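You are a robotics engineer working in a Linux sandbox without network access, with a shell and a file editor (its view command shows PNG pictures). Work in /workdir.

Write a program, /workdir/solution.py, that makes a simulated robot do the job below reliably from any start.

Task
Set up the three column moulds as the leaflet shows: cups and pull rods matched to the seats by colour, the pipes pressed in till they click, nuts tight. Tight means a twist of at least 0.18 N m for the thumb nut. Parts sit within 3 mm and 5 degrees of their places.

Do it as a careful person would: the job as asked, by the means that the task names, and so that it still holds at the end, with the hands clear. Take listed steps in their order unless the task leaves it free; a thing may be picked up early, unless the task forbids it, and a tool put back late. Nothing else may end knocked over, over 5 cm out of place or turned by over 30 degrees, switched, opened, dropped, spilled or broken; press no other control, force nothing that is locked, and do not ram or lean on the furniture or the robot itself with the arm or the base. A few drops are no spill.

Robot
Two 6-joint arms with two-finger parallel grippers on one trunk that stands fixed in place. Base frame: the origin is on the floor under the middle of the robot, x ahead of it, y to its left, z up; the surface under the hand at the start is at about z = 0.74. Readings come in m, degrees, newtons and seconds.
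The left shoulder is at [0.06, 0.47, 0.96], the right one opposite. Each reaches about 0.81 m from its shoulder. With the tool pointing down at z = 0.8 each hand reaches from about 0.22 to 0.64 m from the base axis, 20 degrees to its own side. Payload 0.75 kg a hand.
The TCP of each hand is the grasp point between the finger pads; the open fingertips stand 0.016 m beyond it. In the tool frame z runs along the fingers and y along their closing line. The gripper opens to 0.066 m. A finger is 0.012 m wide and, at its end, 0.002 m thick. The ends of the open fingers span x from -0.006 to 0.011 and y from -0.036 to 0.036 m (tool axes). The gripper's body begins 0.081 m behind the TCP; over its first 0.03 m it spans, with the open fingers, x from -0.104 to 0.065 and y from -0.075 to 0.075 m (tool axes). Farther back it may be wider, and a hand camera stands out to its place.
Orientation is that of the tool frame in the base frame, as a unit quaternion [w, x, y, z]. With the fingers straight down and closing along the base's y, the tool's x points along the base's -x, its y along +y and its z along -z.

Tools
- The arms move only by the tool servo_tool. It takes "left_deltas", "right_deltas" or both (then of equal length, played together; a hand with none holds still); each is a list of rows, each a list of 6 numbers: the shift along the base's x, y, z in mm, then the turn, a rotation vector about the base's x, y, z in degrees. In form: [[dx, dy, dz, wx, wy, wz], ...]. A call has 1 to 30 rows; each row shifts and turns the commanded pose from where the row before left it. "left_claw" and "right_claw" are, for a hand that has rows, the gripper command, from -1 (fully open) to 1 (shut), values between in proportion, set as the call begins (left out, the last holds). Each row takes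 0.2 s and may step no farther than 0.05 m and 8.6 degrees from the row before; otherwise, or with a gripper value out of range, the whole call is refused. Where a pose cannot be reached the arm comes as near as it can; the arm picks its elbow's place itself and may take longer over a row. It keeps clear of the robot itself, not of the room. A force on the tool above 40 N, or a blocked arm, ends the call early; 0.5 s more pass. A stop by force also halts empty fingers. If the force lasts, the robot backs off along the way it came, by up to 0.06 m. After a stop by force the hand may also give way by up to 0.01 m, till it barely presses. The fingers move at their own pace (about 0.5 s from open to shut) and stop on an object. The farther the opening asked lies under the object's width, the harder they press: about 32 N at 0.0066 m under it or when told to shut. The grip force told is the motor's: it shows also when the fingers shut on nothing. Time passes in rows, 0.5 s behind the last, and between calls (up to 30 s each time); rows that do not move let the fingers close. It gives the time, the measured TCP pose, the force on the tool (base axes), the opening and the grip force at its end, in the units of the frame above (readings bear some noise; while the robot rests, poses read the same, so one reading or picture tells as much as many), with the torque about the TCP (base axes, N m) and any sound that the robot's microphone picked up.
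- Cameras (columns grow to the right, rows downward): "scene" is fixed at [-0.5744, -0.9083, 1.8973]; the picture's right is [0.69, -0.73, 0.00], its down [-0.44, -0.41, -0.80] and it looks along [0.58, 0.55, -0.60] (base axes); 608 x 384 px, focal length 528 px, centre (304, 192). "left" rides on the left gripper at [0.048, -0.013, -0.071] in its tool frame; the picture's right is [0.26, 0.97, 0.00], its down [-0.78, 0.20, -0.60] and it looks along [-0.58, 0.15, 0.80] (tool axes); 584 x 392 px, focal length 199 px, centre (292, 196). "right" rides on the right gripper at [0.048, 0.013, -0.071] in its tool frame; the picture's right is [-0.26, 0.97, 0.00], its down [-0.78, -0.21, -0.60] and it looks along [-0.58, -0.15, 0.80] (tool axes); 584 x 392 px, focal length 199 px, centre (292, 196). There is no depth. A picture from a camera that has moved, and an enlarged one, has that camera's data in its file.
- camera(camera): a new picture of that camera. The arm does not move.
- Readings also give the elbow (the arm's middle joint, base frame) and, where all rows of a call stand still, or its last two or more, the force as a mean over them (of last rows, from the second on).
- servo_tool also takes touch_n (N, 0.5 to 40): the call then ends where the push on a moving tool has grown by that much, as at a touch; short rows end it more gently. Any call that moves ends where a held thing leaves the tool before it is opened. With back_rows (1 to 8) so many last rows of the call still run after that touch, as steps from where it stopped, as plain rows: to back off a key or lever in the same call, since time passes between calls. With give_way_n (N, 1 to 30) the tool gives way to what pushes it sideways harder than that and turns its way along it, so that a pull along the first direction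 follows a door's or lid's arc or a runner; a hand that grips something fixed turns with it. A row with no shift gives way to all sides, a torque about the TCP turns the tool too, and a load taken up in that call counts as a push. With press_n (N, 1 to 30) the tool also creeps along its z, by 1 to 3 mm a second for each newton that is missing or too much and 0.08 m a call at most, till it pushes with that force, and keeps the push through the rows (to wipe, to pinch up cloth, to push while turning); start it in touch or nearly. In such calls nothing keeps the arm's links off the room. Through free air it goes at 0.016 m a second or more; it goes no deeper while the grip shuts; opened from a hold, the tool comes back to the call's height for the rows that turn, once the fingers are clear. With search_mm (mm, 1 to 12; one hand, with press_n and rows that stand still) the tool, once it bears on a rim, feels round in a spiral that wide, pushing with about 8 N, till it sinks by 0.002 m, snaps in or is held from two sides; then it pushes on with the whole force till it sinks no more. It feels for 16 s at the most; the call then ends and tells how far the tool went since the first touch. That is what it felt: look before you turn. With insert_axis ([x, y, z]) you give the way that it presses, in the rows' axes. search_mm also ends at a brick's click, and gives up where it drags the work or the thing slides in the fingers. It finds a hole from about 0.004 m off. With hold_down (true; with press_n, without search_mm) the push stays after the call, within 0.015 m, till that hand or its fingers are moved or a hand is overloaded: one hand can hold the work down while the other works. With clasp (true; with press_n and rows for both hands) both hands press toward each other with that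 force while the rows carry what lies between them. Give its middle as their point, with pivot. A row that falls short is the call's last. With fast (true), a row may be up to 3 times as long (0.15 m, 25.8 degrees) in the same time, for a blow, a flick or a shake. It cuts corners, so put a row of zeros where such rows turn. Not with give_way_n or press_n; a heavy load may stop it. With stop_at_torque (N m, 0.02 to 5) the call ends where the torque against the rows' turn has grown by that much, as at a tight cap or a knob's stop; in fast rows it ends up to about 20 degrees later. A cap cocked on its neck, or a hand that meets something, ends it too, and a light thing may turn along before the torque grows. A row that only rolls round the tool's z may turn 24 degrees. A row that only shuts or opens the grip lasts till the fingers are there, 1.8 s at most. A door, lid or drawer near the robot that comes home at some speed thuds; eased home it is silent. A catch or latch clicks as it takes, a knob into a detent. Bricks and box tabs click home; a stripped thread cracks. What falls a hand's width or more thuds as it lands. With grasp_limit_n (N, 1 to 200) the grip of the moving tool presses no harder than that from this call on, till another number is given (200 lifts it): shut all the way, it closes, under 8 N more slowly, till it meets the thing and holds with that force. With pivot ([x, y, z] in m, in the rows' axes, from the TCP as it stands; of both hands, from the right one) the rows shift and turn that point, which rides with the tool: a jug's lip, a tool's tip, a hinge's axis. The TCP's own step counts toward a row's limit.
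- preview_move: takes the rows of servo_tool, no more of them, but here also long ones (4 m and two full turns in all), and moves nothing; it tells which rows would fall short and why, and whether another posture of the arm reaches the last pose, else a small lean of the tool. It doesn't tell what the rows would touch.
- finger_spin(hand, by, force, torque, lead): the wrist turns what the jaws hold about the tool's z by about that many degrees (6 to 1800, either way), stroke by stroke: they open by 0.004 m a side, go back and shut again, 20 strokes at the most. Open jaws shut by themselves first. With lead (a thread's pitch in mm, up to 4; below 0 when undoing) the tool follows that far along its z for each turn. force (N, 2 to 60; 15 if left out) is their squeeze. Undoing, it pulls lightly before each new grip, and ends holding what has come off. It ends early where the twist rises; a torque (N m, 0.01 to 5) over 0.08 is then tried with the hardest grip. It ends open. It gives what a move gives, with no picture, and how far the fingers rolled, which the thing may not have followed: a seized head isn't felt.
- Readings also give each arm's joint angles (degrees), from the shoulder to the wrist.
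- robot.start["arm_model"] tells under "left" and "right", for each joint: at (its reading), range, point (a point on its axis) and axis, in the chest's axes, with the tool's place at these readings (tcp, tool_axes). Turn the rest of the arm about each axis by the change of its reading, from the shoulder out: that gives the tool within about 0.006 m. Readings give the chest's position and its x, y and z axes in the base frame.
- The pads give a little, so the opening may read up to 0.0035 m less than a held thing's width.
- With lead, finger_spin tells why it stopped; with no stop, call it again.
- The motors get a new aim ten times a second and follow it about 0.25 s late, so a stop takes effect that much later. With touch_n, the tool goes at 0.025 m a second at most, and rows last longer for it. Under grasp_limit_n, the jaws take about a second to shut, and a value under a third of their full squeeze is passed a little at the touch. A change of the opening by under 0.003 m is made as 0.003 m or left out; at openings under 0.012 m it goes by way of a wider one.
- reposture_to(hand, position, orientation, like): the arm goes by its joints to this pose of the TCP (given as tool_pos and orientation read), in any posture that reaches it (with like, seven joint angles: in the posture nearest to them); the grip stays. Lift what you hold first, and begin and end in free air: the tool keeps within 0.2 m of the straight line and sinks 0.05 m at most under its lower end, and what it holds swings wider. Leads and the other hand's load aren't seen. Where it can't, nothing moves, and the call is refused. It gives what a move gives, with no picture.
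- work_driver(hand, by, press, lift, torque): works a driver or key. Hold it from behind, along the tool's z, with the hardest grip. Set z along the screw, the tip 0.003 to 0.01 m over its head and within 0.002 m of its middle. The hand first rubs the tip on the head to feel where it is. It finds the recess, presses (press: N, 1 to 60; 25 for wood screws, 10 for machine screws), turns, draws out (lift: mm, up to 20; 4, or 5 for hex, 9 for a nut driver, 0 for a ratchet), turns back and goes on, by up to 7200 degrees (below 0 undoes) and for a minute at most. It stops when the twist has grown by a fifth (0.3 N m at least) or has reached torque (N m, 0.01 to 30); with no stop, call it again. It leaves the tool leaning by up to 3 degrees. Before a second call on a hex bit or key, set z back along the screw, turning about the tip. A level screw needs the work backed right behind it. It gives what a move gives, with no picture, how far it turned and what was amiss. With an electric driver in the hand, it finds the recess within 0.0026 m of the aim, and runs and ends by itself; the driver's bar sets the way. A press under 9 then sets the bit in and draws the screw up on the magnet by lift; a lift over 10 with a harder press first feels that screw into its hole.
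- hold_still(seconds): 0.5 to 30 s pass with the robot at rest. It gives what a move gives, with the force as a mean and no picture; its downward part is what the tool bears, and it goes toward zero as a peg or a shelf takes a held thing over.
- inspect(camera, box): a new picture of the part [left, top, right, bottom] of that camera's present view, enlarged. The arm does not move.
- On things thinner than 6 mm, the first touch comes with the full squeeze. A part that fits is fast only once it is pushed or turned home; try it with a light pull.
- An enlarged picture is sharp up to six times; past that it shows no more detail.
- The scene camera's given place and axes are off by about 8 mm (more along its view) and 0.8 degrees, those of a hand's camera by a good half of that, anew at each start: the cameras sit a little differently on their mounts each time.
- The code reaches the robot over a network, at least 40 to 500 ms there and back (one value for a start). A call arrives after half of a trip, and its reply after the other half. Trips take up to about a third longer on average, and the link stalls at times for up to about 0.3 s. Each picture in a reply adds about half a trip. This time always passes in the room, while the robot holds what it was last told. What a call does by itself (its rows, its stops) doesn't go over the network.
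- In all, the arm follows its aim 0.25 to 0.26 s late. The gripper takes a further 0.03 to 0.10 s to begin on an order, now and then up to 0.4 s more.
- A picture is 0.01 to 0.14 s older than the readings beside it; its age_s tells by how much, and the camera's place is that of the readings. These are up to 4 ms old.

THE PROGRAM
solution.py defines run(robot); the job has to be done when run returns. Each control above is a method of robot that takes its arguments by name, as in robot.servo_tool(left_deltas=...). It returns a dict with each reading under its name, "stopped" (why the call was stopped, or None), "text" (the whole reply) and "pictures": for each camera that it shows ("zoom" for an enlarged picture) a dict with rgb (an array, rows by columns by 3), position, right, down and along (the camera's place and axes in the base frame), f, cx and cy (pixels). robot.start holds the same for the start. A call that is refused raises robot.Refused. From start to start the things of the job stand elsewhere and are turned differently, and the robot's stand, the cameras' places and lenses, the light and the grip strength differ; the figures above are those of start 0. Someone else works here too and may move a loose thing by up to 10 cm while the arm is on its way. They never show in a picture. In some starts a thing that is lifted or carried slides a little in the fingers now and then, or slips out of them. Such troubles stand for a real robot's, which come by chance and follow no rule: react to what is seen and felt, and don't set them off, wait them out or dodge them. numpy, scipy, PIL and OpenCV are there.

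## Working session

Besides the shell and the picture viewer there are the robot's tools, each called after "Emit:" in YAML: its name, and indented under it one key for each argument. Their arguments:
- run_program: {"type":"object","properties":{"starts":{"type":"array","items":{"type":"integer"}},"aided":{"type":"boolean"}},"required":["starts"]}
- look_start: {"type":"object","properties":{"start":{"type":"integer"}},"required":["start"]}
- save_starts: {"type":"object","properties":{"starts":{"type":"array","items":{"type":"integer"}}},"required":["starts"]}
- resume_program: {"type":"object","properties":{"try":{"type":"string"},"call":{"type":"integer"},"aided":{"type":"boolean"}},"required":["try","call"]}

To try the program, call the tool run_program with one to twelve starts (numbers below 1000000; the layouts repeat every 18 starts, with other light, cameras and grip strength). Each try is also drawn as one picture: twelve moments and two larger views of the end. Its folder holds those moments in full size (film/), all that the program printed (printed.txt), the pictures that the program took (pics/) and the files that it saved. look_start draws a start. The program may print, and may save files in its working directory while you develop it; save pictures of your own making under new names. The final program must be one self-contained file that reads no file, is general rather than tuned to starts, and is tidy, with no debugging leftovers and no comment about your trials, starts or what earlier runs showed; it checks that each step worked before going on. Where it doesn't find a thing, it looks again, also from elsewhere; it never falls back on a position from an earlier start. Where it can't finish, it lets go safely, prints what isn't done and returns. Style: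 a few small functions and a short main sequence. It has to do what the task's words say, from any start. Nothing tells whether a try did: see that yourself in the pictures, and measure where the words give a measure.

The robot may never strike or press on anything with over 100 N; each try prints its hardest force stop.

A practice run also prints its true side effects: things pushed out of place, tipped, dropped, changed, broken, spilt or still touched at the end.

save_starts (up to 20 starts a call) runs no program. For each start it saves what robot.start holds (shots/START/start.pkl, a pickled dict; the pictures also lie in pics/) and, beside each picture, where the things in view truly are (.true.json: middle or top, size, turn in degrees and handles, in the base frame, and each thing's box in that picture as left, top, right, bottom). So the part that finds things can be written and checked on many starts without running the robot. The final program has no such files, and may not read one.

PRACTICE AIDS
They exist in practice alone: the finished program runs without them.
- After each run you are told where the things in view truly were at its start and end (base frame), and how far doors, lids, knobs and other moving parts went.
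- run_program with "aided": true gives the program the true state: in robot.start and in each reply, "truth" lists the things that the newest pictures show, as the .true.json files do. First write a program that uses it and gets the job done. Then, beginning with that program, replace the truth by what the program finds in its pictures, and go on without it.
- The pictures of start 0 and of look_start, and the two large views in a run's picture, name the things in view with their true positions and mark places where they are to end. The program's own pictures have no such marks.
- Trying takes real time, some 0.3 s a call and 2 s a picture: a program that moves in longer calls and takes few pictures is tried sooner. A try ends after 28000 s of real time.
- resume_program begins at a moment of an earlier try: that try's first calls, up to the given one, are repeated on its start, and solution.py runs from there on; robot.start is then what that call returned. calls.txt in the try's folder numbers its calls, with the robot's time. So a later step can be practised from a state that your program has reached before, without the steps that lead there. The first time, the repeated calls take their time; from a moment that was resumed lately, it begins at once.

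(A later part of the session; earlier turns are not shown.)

```bash
cd /workdir; cat src/c_vision.py src/d_arm.py
```

```text
# ---------------------------------------------------------------- vision

def sample(image, pixels):
    return cv2.remap(image, pixels.astype(np.float32), None, cv2.INTER_LINEAR, borderMode=cv2.BORDER_REPLICATE)


class View:
    """A picture, with the frame of the camera that took it and the things that it may show."""

    def __init__(self, picture, camera, things):
        self.camera, self.things = camera, things
        self.f, self.centre = picture["f"], np.array([picture["cx"], picture["cy"]]) - .5
        self.size = np.array(picture["rgb"].shape[1::-1])
        self.rgb = cv2.GaussianBlur(picture["rgb"].astype(np.float32), (0, 0), .6)
        r, g, b = np.moveaxis(np.log(self.rgb + 10), 2, 0)
        self.tone = np.dstack([(r + g + b) / 3, r - g, g - b])
        self.gradients = {}

    def project(self, points):
        return points[..., :2] / np.maximum(points[..., 2:], 5 * MM) * self.f + self.centre

    def shows(self, points):
        pixels = self.project(points)
        return (points[..., Z] > 20 * MM) & ((pixels > 3) & (pixels < self.size - 4)).all(-1)

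    def gradient(self, blur):
        if blur not in self.gradients:
            tone = cv2.GaussianBlur(self.tone, (0, 0), blur) * (2.5 * blur)
            self.gradients[blur] = np.gradient(tone, axis=1), np.gradient(tone, axis=0)
        return self.gradients[blur]

    def scene(self, without):
        back = inv(self.camera.pose())
        return [(thing, back @ thing.pose()) for thing in self.things if thing.known and thing is not without]

    def cast(self, scene, rays):
        """For each ray, the length, material and upward slope of what it meets in the scene."""
        depth, material, slope = np.full(len(rays), FAR), np.zeros(len(rays), int), np.zeros(len(rays))
        units, up = rays / norm(rays, axis=1)[:, None], self.camera.pose()[Z, :3]
        for thing, T in scene:
            for solid in thing.solids:
                centre = apply(T, solid.centre)
                gap = centre @ centre - solid.radius ** 2
                near = np.flatnonzero(units @ centre > (np.sqrt(gap) if gap > 0 else -FAR))
                if len(near):
                    with np.errstate(all="ignore"):
                        t, normal = solid.cast(inv(T)[:3, 3], rays[near] @ T[:3, :3])
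                    first = t < depth[near]
                    hit = near[first]
                    depth[hit], material[hit] = t[first], solid.material
                    slope[hit] = normal[first] * (up @ T[:3, Z]) * (solid.material != FINGER)
        return depth, material, slope


class Outline:
    """Points on the edges of a thing that a view should show if the thing is at pose T."""

    def __init__(self, view, thing, T):
        self.view, eye = view, inv(T)[:3, 3]
        step = max(.7 * MM, 4 * norm(eye) / view.f)
        edges = [edge for solid in thing.solids for edge in solid.edges(eye, step)]
        local, tangents = (np.concatenate(column) for column in zip(*edges))
        shown = view.shows(apply(T, local))
        local, tangents = local[shown], tangents[shown]
        points = apply(T, local)
        along = view.project(apply(T, local + 1e-5 * tangents)) - view.project(points)
        normals = along[:, ::-1] * [-1, 1] / (norm(along, axis=1)[:, None] + 1e-12)
        aside = np.c_[normals, 0 * normals[:, 0]] * .15 * MM
        hits = view.cast(view.scene(thing) + [(thing, T)], np.r_[points - aside, points + aside])
        depth, material, slope = (hit.reshape(2, -1) for hit in hits)
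        contrast = CONTRAST[material[1]] - CONTRAST[material[0]]
        contrast[:, 0] += .35 * (material[0] == material[1]) * (slope[1] - slope[0])
        keep = ((depth.max(0) > 1 - MM / points[:, Z]) & (norm(contrast, axis=1) > .15)
                & (material != UNKNOWN).all(0))
        self.local, points, self.normals, contrast = local[keep], points[keep], normals[keep], contrast[keep]
        self.count, self.pixels = len(points), view.project(points)
        self.contrast = contrast / (contrast ** 2).sum(1)[:, None]
        self.scale = view.f / points[:, Z]
        J = (T[:2, :3] - (points[:, :2] / points[:, 2:])[..., None] * T[Z, :3]) * self.scale[:, None, None]
        self.J = np.concatenate([J, np.cross(self.local[:, None], J)], 2)

    def score(self, twists, blur):
        """How well the picture's edges agree with the outline after each of the small motions."""
        some = slice(None, None, self.count // 120 + 1)
        pixels = self.pixels[some] + (twists @ self.J[some].reshape(-1, 6).T).reshape(len(twists), -1, 2)
        agreement = sum(np.einsum("mnk,nk->mn", sample(gradient, pixels), self.contrast[some] * normal[some, None])
                        for gradient, normal in zip(self.view.gradient(blur), self.normals.T))
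        return np.tanh(1.5 * agreement).mean(1)

    def search(self, cov, swarm=400):
        """The best small motion within the covariance, by a swarm of guesses that closes in."""
        root = np.linalg.cholesky(cov)
        width = np.sqrt(((self.J @ root) ** 2).sum((1, 2)).mean())
        guesses, step = np.r_[np.zeros((1, 6)), RNG.normal(size=(2 * swarm, 6)) * 1.2], 1.0
        while width * step > 1:
            blur = 2 ** np.clip(np.round(np.log2(width * step / 4)), 0, 3)
            merit = self.score(guesses @ root.T, blur) - .002 * (guesses ** 2).sum(1)
            best, step = guesses[np.argsort(-merit)[:swarm // 20]], step * .6
            jumps = RNG.normal(size=(swarm, 6)) * RNG.uniform(.2, .9, (swarm, 1)) * step
            guesses = np.r_[best, np.repeat(best, 20, 0) + jumps]
        return root @ guesses[0]

    def match(self, reach):
        """For each point, how many pixels off the nearest fitting edge lies, and how well it fits."""
        offsets, along = np.arange(-reach - 2, reach + 2.01, .5), self.normals[:, None, ::-1] * [-1, 1]
        line = self.pixels[:, None] + offsets[:, None] * self.normals[:, None]
        rgb, tone = (sum(sample(image, line + k * along) for k in (-1, 0, 1)) / 3
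                     for image in (self.view.rgb, self.view.tone))
        steep, offsets = norm(rgb[:, 3:-1] - rgb[:, 1:-3], axis=2), offsets[3:-3]
        before, here, after = steep[:, :-2], steep[:, 1:-1], steep[:, 2:]
        agreement = ((tone[:, 6:] - tone[:, :-6]) * self.contrast[:, None]).sum(2)
        weight = np.clip(2 * agreement, 0, 1) * (here >= before) * (here > after)
        offsets = offsets + np.clip((before - after) / np.minimum(before - 2 * here + after, -1e-6), -1, 1) / 4
        best = np.arange(self.count), (weight * np.exp(-(offsets / reach) ** 2)).argmax(1)
        return offsets[best], weight[best]


class Fit:
    """The pose of a thing in a view. Its quality is the share of the outline that was found."""

    def __init__(self, view, thing):
        self.view, self.thing, self.quality = view, thing, 0.0
        T = expected = inv(view.camera.pose()) @ thing.pose()
        self.before = thing.doubt(view.camera) + spread(.15, .1)
        prior, outline = np.linalg.inv(self.before), Outline(view, thing, T)
        self.count = outline.count
        for share, reach in ((1, 0), (1 / 16, 0), (0, 3), (0, 2), (0, 1.5)):
            if outline.count < 12:
                return
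            if share:
                step = outline.search(self.before * share)
            else:
                step, information = self.solve(outline, reach, prior, to_twist(inv(expected) @ T))
            T = T @ from_twist(step)
            if reach != 1.5 and step.any():
                outline = Outline(view, thing, T)
        self.change, self.after = to_twist(inv(expected) @ T), np.linalg.inv(information + prior)
        self.count, self.quality, self.outline = outline.count, self.share, outline

    def solve(self, outline, reach, prior, change):
        noise = np.hypot(1, .3 * MM * outline.scale)
        offsets, weights = outline.match(reach * np.round(np.median(noise)))
        J = np.einsum("nk,nkj->nj", outline.normals, outline.J) / noise[:, None]
        offsets, step = offsets / noise, np.zeros(6)
        for _ in range(5):
            w = weights / (1 + ((offsets - J @ step) * 2.5 / reach) ** 2) ** 2 * min(2, 150 / outline.count)
            information = J.T @ (J * w[:, None])
            step = np.linalg.solve(information + prior, J.T @ (w * offsets) - prior @ change)
        self.share = (weights * (abs(offsets - J @ step) < .8)).mean()
        return step, information

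    def accept(self):
        self.thing.observe(self.view.camera, self.change, self.before, self.after)


# ---------------------------------------------------------------- arms

UPPER_ARM, FOREARM, HAND, FULL_OPENING = 0.30594, 0.3, 0.1997, 0.066
SHOULDERS = dict(left=np.array([.06, .47, .96]), right=np.array([.06, -.47, .96]))
JOINTS = ((Z, 0), (Y, 0), (Y, UPPER_ARM), (Z, FOREARM), (Y, 0), (Z, 0))
SAG = np.array([0, -.8, -.45, 0, -.25, 0]) * DEG
PLAY = np.array([.2, .6, .35, .15, .12, .3]) * DEG


def links(q):
    return [shift(z=length) @ turn(axis, angle) for (axis, length), angle in zip(JOINTS, q)]


def forward(side, q):
    return np.linalg.multi_dot([pose(SHOULDERS[side]), *links(q), shift(z=HAND)])


def inverse(side, T):
    x, y, z = T[:3, 3] - HAND * T[:3, Z] - SHOULDERS[side]
    elbow = np.arccos(np.clip((x * x + y * y + z * z - UPPER_ARM ** 2 - FOREARM ** 2) / (2 * UPPER_ARM * FOREARM), -1, 1))
    swing = np.arctan2(y, x)
    lift = np.arctan2(np.hypot(x, y), z) - np.arctan2(FOREARM * np.sin(elbow), UPPER_ARM + FOREARM * np.cos(elbow))
    W = (turn(Z, swing) @ turn(Y, lift + elbow)).T @ T
    return np.array([swing, lift, elbow, np.arctan2(W[Y, Z], W[X, Z]), np.arccos(np.clip(W[Z, Z], -1, 1)),
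                     np.arctan2(W[Z, Y], -W[Z, X])])


def read_pose(reply, side):
    return pose(reply[side + "_tool_pos"], Rotation.from_quat(np.roll(reply[side + "_orientation"], -1)).as_matrix())


def camera_pose(picture):
    axes = np.c_[picture["right"], picture["down"], picture["along"]]
    return pose(picture["position"], Rotation.from_matrix(axes).as_matrix())


class Linkage:
    """The chain of frames from the shoulder to the tool, its camera and its fingers."""

    def __init__(self, start, side):
        self.side, self.opening = side, None
        self.chain = [Frame(None, pose(SHOULDERS[side]), spread(6, .7))]
        for (axis, _), deg in zip(JOINTS, (1, 1, 1, 2, 2, 2)):
            self.chain.append(Frame(self.chain[-1], np.eye(4), spread(.3, np.where(np.arange(3) == axis, deg, .05))))
        self.tool = Frame(self.chain[-1], shift(z=HAND), spread(.5, .12))
        mount = inv(read_pose(start, side)) @ camera_pose(start["pictures"][side])
        self.camera = Frame(self.tool, mount, spread(np.array([3, 3, 6]), .6))
        self.fingers = Frame(self.tool, np.eye(4), spread(.4, .4))
        self.fingers.known, self.fingers.kind = True, "fingers"
        self.q = inverse(side, read_pose(start, side))
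        self.sense(read_pose(start, side), start[side + "_opening"])

    def sense(self, T, opening):
        """Takes in a read pose. The tool's small unmodelled error fades with the way gone."""
        q = inverse(self.side, T)
        keep = np.exp(-norm(q - self.q) / (25 * DEG))
        self.tool.loosen(spread(.5, .12) * (1 - keep ** 2), keep)
        self.tool.fix, self.q = from_twist(to_twist(self.tool.fix) * keep), q
        for frame, link in zip(self.chain[1:], links(q)):
            frame.nominal = link
        if self.opening is None or abs(opening - self.opening) > .15 * MM:
            self.opening, self.fingers.solids = opening, finger_shape(opening)

    def true_pose(self, q):
        nominal = [self.chain[0].nominal, *links(q), self.tool.nominal]
        return np.linalg.multi_dot([T @ frame.fix for T, frame in zip(nominal, self.chain + [self.tool])])

    def joints(self, T, rounds=3):
        """The joint readings at which the tool truly is at T."""
        aim = T
        for _ in range(rounds):
            q = inverse(self.side, aim)
            aim = T @ inv(self.true_pose(q)) @ forward(self.side, q)
        return inverse(self.side, aim)


class Arm(Linkage):
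    """Moves by joint angles, with each joint's command led by the friction it has to overcome."""

    def __init__(self, robot, side):
        super().__init__(robot.start, side)
        self.robot, self.held, self.reply = robot, None, robot.start
        self.command = self.q + SAG
        self.lens = {key: robot.start["pictures"][side][key] for key in ("f", "cx", "cy")}

    def call(self, control, **arguments):
        self.reply = getattr(self.robot, control)(**arguments)
        self.sense(read_pose(self.reply, self.side), self.reply[self.side + "_opening"])

    def rows_to(self, command):
        start, self.command = self.command, command
        for n in range(1, 200):
            poses = [forward(self.side, q) for q in np.linspace(start, command, n + 1)]
            rows = np.array([np.r_[(B - A)[:3, 3] / MM, to_twist(B @ A.T)[3:] / DEG] for A, B in zip(poses, poses[1:])])
            if norm(rows[:, :3], axis=1).max() < 40 and norm(rows[:, 3:], axis=1).max() < 8:
                break
        return rows.tolist()

    def follow(self, path, opening=None, rest=0, touching=False, **options):
        """Goes through joint readings, a row or more for each. In touch, the lead is left standing."""
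        rows, q, slack = [], self.q, np.clip(self.command - self.q - SAG, -PLAY, PLAY)
        for goal in path:
            q, slack = goal, np.clip(slack + 5 * (goal - q), -PLAY, PLAY)
            rows += self.rows_to(q + SAG + slack)
        rows += [[0.0] * 6] * rest
        if opening is not None:
            options[self.side + "_claw"] = float(np.clip(1 - 2 * opening / FULL_OPENING, -1, 1))
        for i in range(0, len(rows), 30):
            self.call("servo_tool", **{self.side + "_deltas": rows[i:i + 30]}, **options)
            if self.reply["stopped"]:
                self.command = self.q + SAG
                raise Trouble(f"the {self.side} arm was stopped: {self.reply['stopped']}")
        if not touching:
            self.command = self.q + SAG + slack

    def line(self, start, end, step):
        """Joint readings along a straight line between two true poses of the tool."""
        twist = to_twist(inv(start) @ end)
        n = int(max(norm(twist[:3]) / step, norm(twist[3:]) / (6 * DEG))) + 1
        return [self.joints(start @ from_twist(twist * (k + 1) / n)) for k in range(n)]

    def slide(self, T, step=10 * MM, **options):
        self.follow(self.line(self.tool.pose(), T, step), **options)

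    def settle(self, T, point=(0, 0, 0), across=.7 * MM, height=2 * MM):
        """Corrects the pose until this point of the tool is where it belongs."""
        for _ in range(5):
            miss = apply(self.tool.pose(), np.array(point)) - apply(T, np.array(point))
            twisted = norm(to_twist(inv(T) @ self.tool.pose())[3:])
            if norm(miss[:2]) < across and abs(miss[Z]) < height and twisted < .8 * DEG:
                break
            self.follow([self.joints(T)], rest=1)

    def grip(self, opening):
        self.follow([], opening, rest=3, touching=True)

    def photograph(self, point=None, zoom=1):
        if zoom == 1:
            picture = self.robot.camera(camera=self.side)["pictures"][self.side]
        else:
            x, y, z = apply(inv(self.camera.pose()), point)
            middle = np.array([self.lens["cx"], self.lens["cy"]])
            half = middle / zoom
            centre = np.clip(middle + self.lens["f"] * np.array([x, y]) / z, half, 2 * middle - half)
            area = np.r_[centre - half, centre + half].round().astype(int).tolist()
            picture = self.robot.inspect(camera=self.side, box=area)["pictures"]["zoom"]
        self.sense(camera_pose(picture) @ inv(self.camera.nominal), self.opening)
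        return picture
```

```bash
cd /workdir; cat src/e_plan.py src/f_job.py src/y_dev.py src/z_exp.py build
```

```text
# ---------------------------------------------------------------- parts and planning

# For each kind: the width between the fingers and the height at which their pads take it.
GRIPS = dict(cup=(51.2, 18), pipe=(44, 108), brace=(58, 9), nut=(26.6, 15), rod=(15, 168), collar=(56, 27))
PAD = np.array([3, 0, 9]) * MM
LOWEST = np.array([-100, -80, 18, -150, 22, -170]) * DEG
HIGHEST = np.array([120, 78, 150, 150, 121, 170]) * DEG


class Part(Frame):
    def __init__(self, kind, colour):
        super().__init__(None, np.eye(4), spread(0, 0))
        self.kind, self.colour, self.solids = kind, colour, shape(kind, colour)
        self.name = f"{colour} {kind}" if colour in SEAT_X else kind
        self.known = self.done = False
        self.width, self.grip_height = np.array(GRIPS.get(kind, (0, 0))) * MM
        self.cloud = np.concatenate([points for solid in self.solids
                                     for points, _ in solid.edges(np.array([1., 0, 0]), 15 * MM)])
        self.height = self.cloud[:, Z].max()

    def middle(self):
        return apply(self.pose(), np.array([0, 0, self.height / 2]))

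    def spins(self):
        """The turns about its axis that leave it the same to the fingers."""
        first, step = dict(brace=(0, 180), nut=(22.5, 45)).get(self.kind, (0, 15))
        return np.arange(first, 360, step) * DEG

    def grips(self):
        """Poses of the tool on the part, with the lean of each."""
        leans = np.array([0, 12, 24, 36, 48, 60, 72, -12, -24, -36, -48, -60, -72]) * DEG
        offsets = np.array([0, -36, 36, -72, 72] if self.kind == "brace" else [0]) * MM
        return [(lean, shift(x, 0, self.grip_height) @ turn(Y, np.pi - lean) @ pose(-PAD))
                for lean in leans for x in offsets]


def hand_balls(opening):
    """The hand as balls (x, y, z, radius) in the tool frame."""
    d = np.linspace(0, 96, 13)
    xs = (-1.4 - .33 * d, 3.5 - .05 * d, np.minimum(8.3 + .21 * d + 14 * (d > 35), 32))
    ys = (opening / MM / 2 + .09 * d, opening / MM / 2 + 2.2 + .41 * d)
    fingers = [np.c_[x, side * y, 16 - d, 0 * d] for x in xs for y in ys for side in (-1, 1)]
    blocks = ((box((-20, 0, 20), np.linspace(-63, 63, 8), (-93, -118)), 13),
              (box(np.linspace(-92, 53, 9), (-15, 15), (-93, -122)), 13),
              (box([48], (-15, 0, 15), [-76]), 12), (box([0], [0], (-150, -175, -200)), 45))
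    return np.concatenate(fingers + [np.c_[centres, np.full(len(centres), r)] for centres, r in blocks]) * MM


def strain(q):
    """How awkward a posture is: stretched, near the wrist's singularity or twisted."""
    if (q < LOWEST).any() or (q > HIGHEST).any():
        return np.inf
    _, _, elbow, twist, bend, roll = q / DEG
    return (max(0, 40 - elbow) / 15) ** 2 + (max(0, 40 - bend) / 15) ** 2 + (twist / 60) ** 2 + (roll / 300) ** 2


class Room:
    """What the hands have to keep clear of."""

    def __init__(self, parts, without=None):
        self.solids = [(solid, inv(part.pose()), apply(part.pose(), solid.centre)) for part in parts
                       if part.known and part is not without for solid in part.solids]
        self.back = parts[0].middle()[X] + .15 if parts[0].known else .62

    def clearance(self, arm, T, q, balls):
        elbow = apply(pose(SHOULDERS[arm.side]) @ turn(Z, q[0]) @ turn(Y, q[1]), np.array([0, 0, UPPER_ARM]))
        points = np.r_[apply(T, balls[:, :3]), np.linspace(T[:3, 3] - HAND * T[:3, Z], elbow, 8)]
        radii = np.r_[balls[:, 3], np.full(8, .04)]
        behind = self.back + .25 * (points[:, Z] - TABLE) - points[:, X] + np.maximum(0, abs(points[:, Y]) - .25)
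        gap = min(.04, (points[:, Z] - radii).min() - TRAY + 8 * MM, (behind - radii).min())
        low, high = (points - radii[:, None]).min(0), (points + radii[:, None]).max(0)
        for solid, back, centre in self.solids:
            if norm(centre - np.clip(centre, low, high)) - solid.radius < gap:
                gap = min(gap, (solid.distance(apply(back, points)) - radii).min())
        return gap

    def best_spin(self, arm, place, spins, grip, opening, rise, limit=np.inf):
        """The cost and the spin of the best way to hold this grip at a place and up to `rise` above."""
        options, balls = [], hand_balls(opening)
        for spin in spins:
            poses = [shift(z=z) @ place @ turn(Z, spin) @ grip for z in (0, rise / 2, rise)]
            rough = inverse(arm.side, poses[0])
            if abs(poses[0][Z, Y]) < .15 and ((rough > LOWEST - .3) & (rough < HIGHEST + .2)).all():
                qs = [arm.joints(T, 1) for T in poses]
                options.append((max(map(strain, qs)), spin, poses, qs))
        best = (limit, None)
        for cost, spin, poses, qs in sorted(options, key=lambda option: option[0]):
            if cost < best[0]:
                gap = min(self.clearance(arm, T, q, balls) for T, q in zip(poses, qs))
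                best = min(best, (cost + (max(0, 12 - gap / MM) / 4) ** 2 if gap > 0 else np.inf, spin),
                           key=lambda option: option[0])
        return best

    def path(self, arm, goal, balls):
        """Joint readings that lead to the goal: up, across and down, no higher than need be."""
        def gap(q):
            return self.clearance(arm, arm.true_pose(q), q, balls)

        def lifted(q, z):
            T = forward(arm.side, q)
            T[Z, 3] = max(T[Z, 3], z)
            wrist = T[:3, 3] - HAND * T[:3, Z] - SHOULDERS[arm.side]
            T[:2, 3] -= wrist[:2] * max(0, 1 - np.sqrt(max(.01, .596 ** 2 - wrist[Z] ** 2)) / norm(wrist[:2]))
            return np.clip(inverse(arm.side, T), LOWEST, HIGHEST)

        options, needed = [], min(.025, gap(arm.q) - 3 * MM, gap(goal) - 3 * MM)
        top = max(forward(arm.side, q)[Z, 3] for q in (arm.q, goal))
        for z in [0, *(top + np.arange(0, .25, .03))]:
            path = [lifted(arm.q, z), lifted(goal, z), goal] if z else [goal]
            gaps = [gap(q) for a, b in zip([arm.q] + path, path)
                    for q in np.linspace(a, b, int(abs(b - a).max() / (4 * DEG)) + 2)]
            options.append((min(gaps) - needed, sum(g < .02 for g in gaps) * .0, path))
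            if options[-1][0] >= 0:
                break
        return max(options, key=lambda option: option[0])[2]


# ---------------------------------------------------------------- handling

def about(z, cov):
    """A covariance given about the point at height z of a part, in the part's own frame."""
    A = adjoint(shift(z=z))
    return A @ cov @ A.T


def note(*words):
    pass


class Bench:
    """The two arms and the parts, and the ways to see and to handle them."""

    def __init__(self, robot):
        self.arms = [Arm(robot, side) for side in SHOULDERS]
        self.base, self.brace = Part("base", "wood"), Part("brace", "wood")
        self.cups, self.rods = ([Part(kind, colour) for colour in SEAT_X] for kind in ("cup", "rod"))
        self.pipes, self.collars, self.nuts = ([Part(kind, colour) for _ in range(n)] for kind, colour, n in
                                               (("pipe", "white", 3), ("collar", "black", 3), ("nut", "black", 2)))
        self.parts = [self.base, self.brace, *self.pipes, *self.cups, *self.collars, *self.rods, *self.nuts]
        self.free_places, self.away = [], set(self.arms)

    def look(self, arm, first=(), point=None, zoom=1, picture=None):
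        """Takes a picture and fits the known parts to it. Gives the fit of each."""
        view = View(picture or arm.photograph(point, zoom), arm.camera, self.parts + [arm.fingers])
        eye = arm.camera.pose()[:3, 3]
        others = sorted((part for part in self.parts if part.known), key=lambda part: norm(part.middle() - eye))
        fits = {}
        for thing in ([] if arm.held else [arm.fingers]) + [self.base, *first] + others[:7]:
            if thing.known and thing not in fits:
                fits[thing] = Fit(view, thing)
                if fits[thing].quality > .35:
                    fits[thing].accept()
        return fits

    def travel(self, arm, T, opening=None):
        """Moves a hand through free air, after parking the other one."""
        for other in self.away - {arm}:
            home = shift(.27, SHOULDERS[other.side][Y] * .85, 1.08) @ turn(Y, np.pi)
            other.follow(self.way(other, home))
        self.away = {arm}
        arm.follow(self.way(arm, T), opening)

    def way(self, arm, T):
        balls = hand_balls(FULL_OPENING)
        if arm.held:
            cloud = apply(inv(arm.tool.pose()) @ arm.held.pose(), arm.held.cloud)
            balls = np.r_[balls, np.c_[cloud, np.zeros(len(cloud))]]
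        return Room(self.parts, arm.held).path(arm, arm.joints(T), balls)

    def choose(self, part, source, target, entry, fussy):
        """The cheapest arm, grip and spin that take a part from one pose to another."""
        room, best = Room(self.parts, part), (40, None)
        for lean, grip in part.grips():
            cost = fussy * (lean / (30 * DEG)) ** 2 + abs(grip[X, 3]) * 20 * (part.kind == "brace")
            cost += 3 * (part.kind == "rod" and lean > 25 * DEG)
            for arm in self.arms:
                if cost < best[0]:
                    there, spin = room.best_spin(arm, target, part.spins(), grip, part.width + 6 * MM, entry + .02, best[0] - cost)
                    if spin is not None:
                        here, spin = room.best_spin(arm, source, part.spins(), grip, self.gape(part), .04, best[0] - cost - there)
                        if spin is not None:
                            best = (cost + here + there, (arm, turn(Z, spin) @ grip))
        return best

    @staticmethod
    def gape(part):
        return min(FULL_OPENING, part.width + 14 * MM)

    def pick(self, arm, part, grip):
        def aim(rise):
            return shift(z=rise) @ part.pose() @ grip

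        rise = apply(part.pose(), part.cloud)[:, Z].max() - apply(aim(0), PAD)[Z] + .017
        self.travel(arm, aim(rise + .02), self.gape(part))
        self.look(arm, [part])
        arm.slide(aim(rise))
        self.look(arm, [part])
        arm.settle(aim(rise), PAD, 1.2 * MM, 5 * MM)
        arm.slide(aim(2 * MM), 6 * MM)
        arm.settle(aim(0), PAD, 1 * MM, 1.2 * MM)
        note("grasp", part.name, to_twist(inv(aim(0)) @ arm.tool.pose()) / UNITS)
        arm.grip(0)
        if abs(arm.opening - part.width + MM) > 4 * MM:
            raise Trouble(f"the fingers did not close on the {part.name}")
        arm.held = part
        part.attach(arm.tool, about(part.grip_height, spread(1.5, np.array([2, 2, 1]))))
        arm.slide(shift(z=.035) @ arm.tool.pose())
        self.look(arm, [part])
        note("in hand", part.name, to_twist(grip @ inv(arm.tool.pose()) @ part.pose()) / UNITS)

    def hold_over(self, arm, place, rise):
        """Picks the spin to bring the held part to `place()`. Gives the tool's aim at any height over it."""
        part = arm.held

        def grip():
            return inv(part.pose()) @ arm.tool.pose()

        spins = part.spins() - part.spins()[0]
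        spin = Room(self.parts, part).best_spin(arm, place(), spins, grip(), part.width + 6 * MM, rise)[1]
        if spin is None:
            raise Trouble(f"the {part.name} cannot be brought to its place in this grip")
        return lambda z: place() @ shift(z=z) @ turn(Z, spin) @ grip()

    def release(self, arm, parent, cov):
        part, arm.held = arm.held, None
        part.attach(parent, cov)
        arm.command = arm.command
        arm.grip(min(FULL_OPENING, part.width + 8 * MM))
        rise = apply(part.pose(), part.cloud)[:, Z].max() - apply(arm.tool.pose(), PAD)[Z] + .03
        arm.slide(shift(z=rise) @ arm.tool.pose())

    def set_down(self, arm, place):
        aim = self.hold_over(arm, lambda: place, .03)
        self.travel(arm, aim(.025))
        self.look(arm, [arm.held])
        arm.slide(aim(.008), 6 * MM)
        arm.settle(aim(.006), PAD, 2 * MM, 3 * MM)
        arm.slide(aim(-.003), 3 * MM, rest=1)
        part = arm.held
        self.release(arm, None, spread(2, 1))
        self.look(arm, [part])

    def fetch(self, part, target, entry):
        """Takes a part in a grip in which it can be put in, by way of a free place if need be."""
        cost, plan = self.choose(part, part.pose(), target, entry, 1)
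        note("direct", part.name, cost)
        if cost > 8:
            place = min(self.free_places, key=lambda T: abs(T[Y, 3]))
            first, leg = self.choose(part, part.pose(), place, 0, .2)
            second = self.choose(part, place, target, entry, 1)[0]
            note("relay", first, second)
            if first + second + 5 < cost:
                self.pick(leg[0], part, leg[1])
                self.set_down(leg[0], place)
                cost, plan = self.choose(part, part.pose(), target, entry, 1)
        if not plan:
            raise Trouble(f"no arm can bring the {part.name} to its place")
        self.pick(plan[0], part, plan[1])
        return plan[0]

    def line_up(self, arm, place, entry, guides):
        """Brings the held part to just over the place where it starts to go in."""
        part, aim = arm.held, self.hold_over(arm, place, entry + .02)
        self.travel(arm, aim(entry + .025))
        self.look(arm, [part, *guides])
        arm.slide(aim(entry + .01), 6 * MM)
        self.look(arm, [part, *guides], part.pose()[:3, 3], 2)
        foot = (inv(arm.tool.pose()) @ part.pose())[:3, 3]
        arm.slide(aim(entry + .005), 3 * MM)
        arm.settle(aim(entry + .004), foot, .5 * MM, 2.5 * MM)
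        note("lined up", part.name, to_twist(inv(place()) @ part.pose()) / UNITS)
        return aim


UNITS = np.r_[[MM] * 3, [DEG] * 3]


# ---- development only
import pickle, time, os, sys
np.set_printoptions(suppress=True, linewidth=200, precision=1)
LOG = None
def note(*words):
    global LOG
    LOG = LOG or open('log.txt', 'w')
    print(*[round(float(w), 2) if isinstance(w, float) else w for w in words], file=LOG, flush=True)
class Spy:
    def __init__(s, robot):
        s.r, s.start, s.Refused, s.n, s.truth = robot, robot.start, robot.Refused, 0, robot.start.get('truth')
        s.f = open('calls.pkl', 'wb'); s.bench = None; s.t = 0
    def __getattr__(s, name):
        def call(**k):
            r = getattr(s.r, name)(**k); s.n += 1; s.truth = r.get('truth', s.truth); s.t = r.get('t', s.t)
            side = k.get('hand') or ('left' if 'left_deltas' in k else 'right')
            arm = s.bench and s.bench.arms[side == 'right']
            pickle.dump(dict(n=s.n, name=name, k=k, r={a: b for a, b in r.items() if a not in ('pictures', 'text')}, cmd=arm and arm.command, side=side), s.f); s.f.flush()
            if name not in ('camera', 'inspect'):
                extra = {a: b for a, b in r.items() if b and not a.startswith(('left_', 'right_', 'chest')) and a not in ('t', 'text', 'pictures', 'truth') and 'joints allow' not in a}
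                opts = {a: (len(b) if a.endswith('deltas') else round(b, 2) if isinstance(b, float) else b) for a, b in k.items()}
                note('   #%d t%.0f' % (s.n, r['t']), name if name != 'servo_tool' else '', opts, np.array(r[side + '_tool_pos']) * 1000, 'F', r[side + '_force'], 'o', r[side + '_opening'], extra or '')
            return r
        return call
def true_pose(t):
    return pose(t['centre']) @ turn(Z, t['yaw'] * DEG) @ turn(X, np.pi / 2 * (t['tilt'] > 80)) @ shift(z=-t['size'][2] / 2)
def truth_of(part):
    L = [t for t in SPY.truth or [] if part.kind in t['name'].split()[-1] and (part.colour not in SEAT_X or part.colour in t['name'])]
    return min(L, key=lambda t: norm(t['centre'] - part.middle())) if L else None
def tell(*parts):
    for p in parts:
        t = truth_of(p)
        note('  ', p.name, 'est', p.middle() * 1000, 'tilt %.1f' % np.degrees(np.arccos(min(1, p.pose()[Z, Z]))), *(('true', np.array(t['centre']) * 1000, t['yaw'], t['tilt']) if t else ()))
def seed(bench, things):
    for t in things:
        k = t['name'].split()[-1]
        p = [p for p in bench.parts if p.kind == k and not p.known and (p.colour not in SEAT_X or p.colour in t['name'])][0]
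        cov = spread(.3, .1) if k == 'base' else spread(3, 8) if 5 < t['tilt'] < 80 else spread(1.5, np.array([.3, .3, 1.]))
        p.put(None, true_pose(t), cov); p.known = True
    bench.free_places = [pose(c.pose()[:3, 3]) for c in bench.cups]
_look = Bench.look
def look(self, arm, *a, **k):
    fits = _look(self, arm, *a, **k)
    F = list(fits.values()); im = np.ascontiguousarray(F[0].view.rgb.astype(np.uint8)[..., ::-1]) if F else None
    note('   look #%d' % SPY.n, arm.side, ' '.join('%s:%.2f/%d(%.1f)' % (f.thing.kind[:3], f.quality, f.count, norm(f.change[:3]) / MM) for f in F if f.quality))
    for f in F:
        for u in f.outline.pixels if f.quality else []: cv2.circle(im, tuple(int(x * 16) for x in u), 8, (255, 0, 255) if f.quality > .35 else (0, 255, 255), -1, cv2.LINE_AA, 4)
    if F: cv2.putText(im, '%d' % SPY.n, (5, 385), 0, .6, (0, 255, 255), 2); cv2.imwrite('v%04d.jpg' % SPY.n, im)
    return fits
Bench.look = look
def save(bench, tag):
    keep = [(a.robot, a.reply) for a in bench.arms]
    for a in bench.arms: a.robot = a.reply = None
    state = ([(Frame.frames.index(f.parent) if f.parent else -1, f.nominal, f.fix, getattr(f, 'known', 0), getattr(f, 'done', 0)) for f in Frame.frames], Frame.cov,
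             [(a.command, a.q, a.held and bench.parts.index(a.held), a in bench.away) for a in bench.arms], bench.free_places)
    pickle.dump(state, open(f'state_{tag}.pkl', 'wb'))
    for a, k in zip(bench.arms, keep): a.robot, a.reply = k
    note('== saved', tag, 'at call', SPY.n, 'cpu %.0f' % time.process_time())
def load(bench, path):
    fs, Frame.cov, arms, bench.free_places = pickle.load(open(path, 'rb'))
    for f, (p, n, x, known, done) in zip(Frame.frames, fs): f.parent, f.nominal, f.fix, f.known, f.done = Frame.frames[p] if p >= 0 else None, n, x, known, done
    bench.away = set()
    for a, (c, q, h, away) in zip(bench.arms, arms):
        a.command, a.q, a.held = c, q, h and bench.parts[h]
        if away: bench.away.add(a)
def run(robot):
    global SPY
    import json
    SPY = robot = Spy(robot); st = os.getcwd().split('start')[1]
    b = SPY.bench = Bench(robot)
    seed(b, json.load(open(f'/workdir/shots/{int(st) % 18}/pics/000_scene.true.json'))['things'])
    for arm in b.arms: b.look(arm, picture=robot.start['pictures'][arm.side])
    for cup in b.cups:
        place = lambda: b.base.pose() @ shift(SEAT_X[cup.colour] * MM, ROW_Y * MM, BOARD_TOP * MM)
        arm = b.fetch(cup, place(), .008); tell(cup)
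        aim = b.line_up(arm, place, .008, []); tell(cup)
        arm.slide(aim(-.004), 3 * MM, rest=1, touching=True)
        note('seated', to_twist(inv(place()) @ cup.pose()) / UNITS); tell(cup, b.base)
        b.release(arm, b.base, spread(1, .5)); b.look(arm, [cup]); note('seen', to_twist(inv(place()) @ cup.pose()) / UNITS); tell(cup, b.base)
    save(b, 'cups')
    todo = sorted(b.pipes, key=lambda p: (p.pose()[Z, Z] < .5, p.middle()[X]))
    for cup, pipe in zip(b.cups[::-1], todo):
        place = lambda: cup.pose() @ shift(z=CUP_FLOOR * MM)
        arm = b.fetch(pipe, place(), .022); tell(pipe)
        aim = b.line_up(arm, place, .022, [cup]); tell(pipe)
        arm.slide(aim(-.002), 3 * MM, rest=1, touching=True)
        note('lowered', to_twist(inv(place()) @ pipe.pose()) / UNITS); tell(pipe, cup, b.base)
        for force in (10, 20, 30):
            arm.call('servo_tool', **{arm.side + '_deltas': [[0] * 6] * 10}, press_n=force, insert_axis=[0, 0, -1])
            note('pressed', to_twist(inv(place()) @ pipe.pose()) / UNITS); tell(pipe, cup, b.base)
            if 'click' in arm.reply['text']: break
        arm.command = arm.q + SAG
        b.release(arm, cup, spread(2, 1)); b.look(arm, [pipe]); note('seen', to_twist(inv(place()) @ pipe.pose()) / UNITS); tell(pipe, b.base)
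    save(b, 'pipes')
#!/bin/bash
# ./build [files]: concatenates the sources into solution.py
cd /workdir/src; { echo 'import os; os.environ["OMP_NUM_THREADS"]=os.environ["OPENBLAS_NUM_THREADS"]="1"'; cat [a-x]_*.py "$@"; } > ../solution.py; python3 -m py_compile ../solution.py
```

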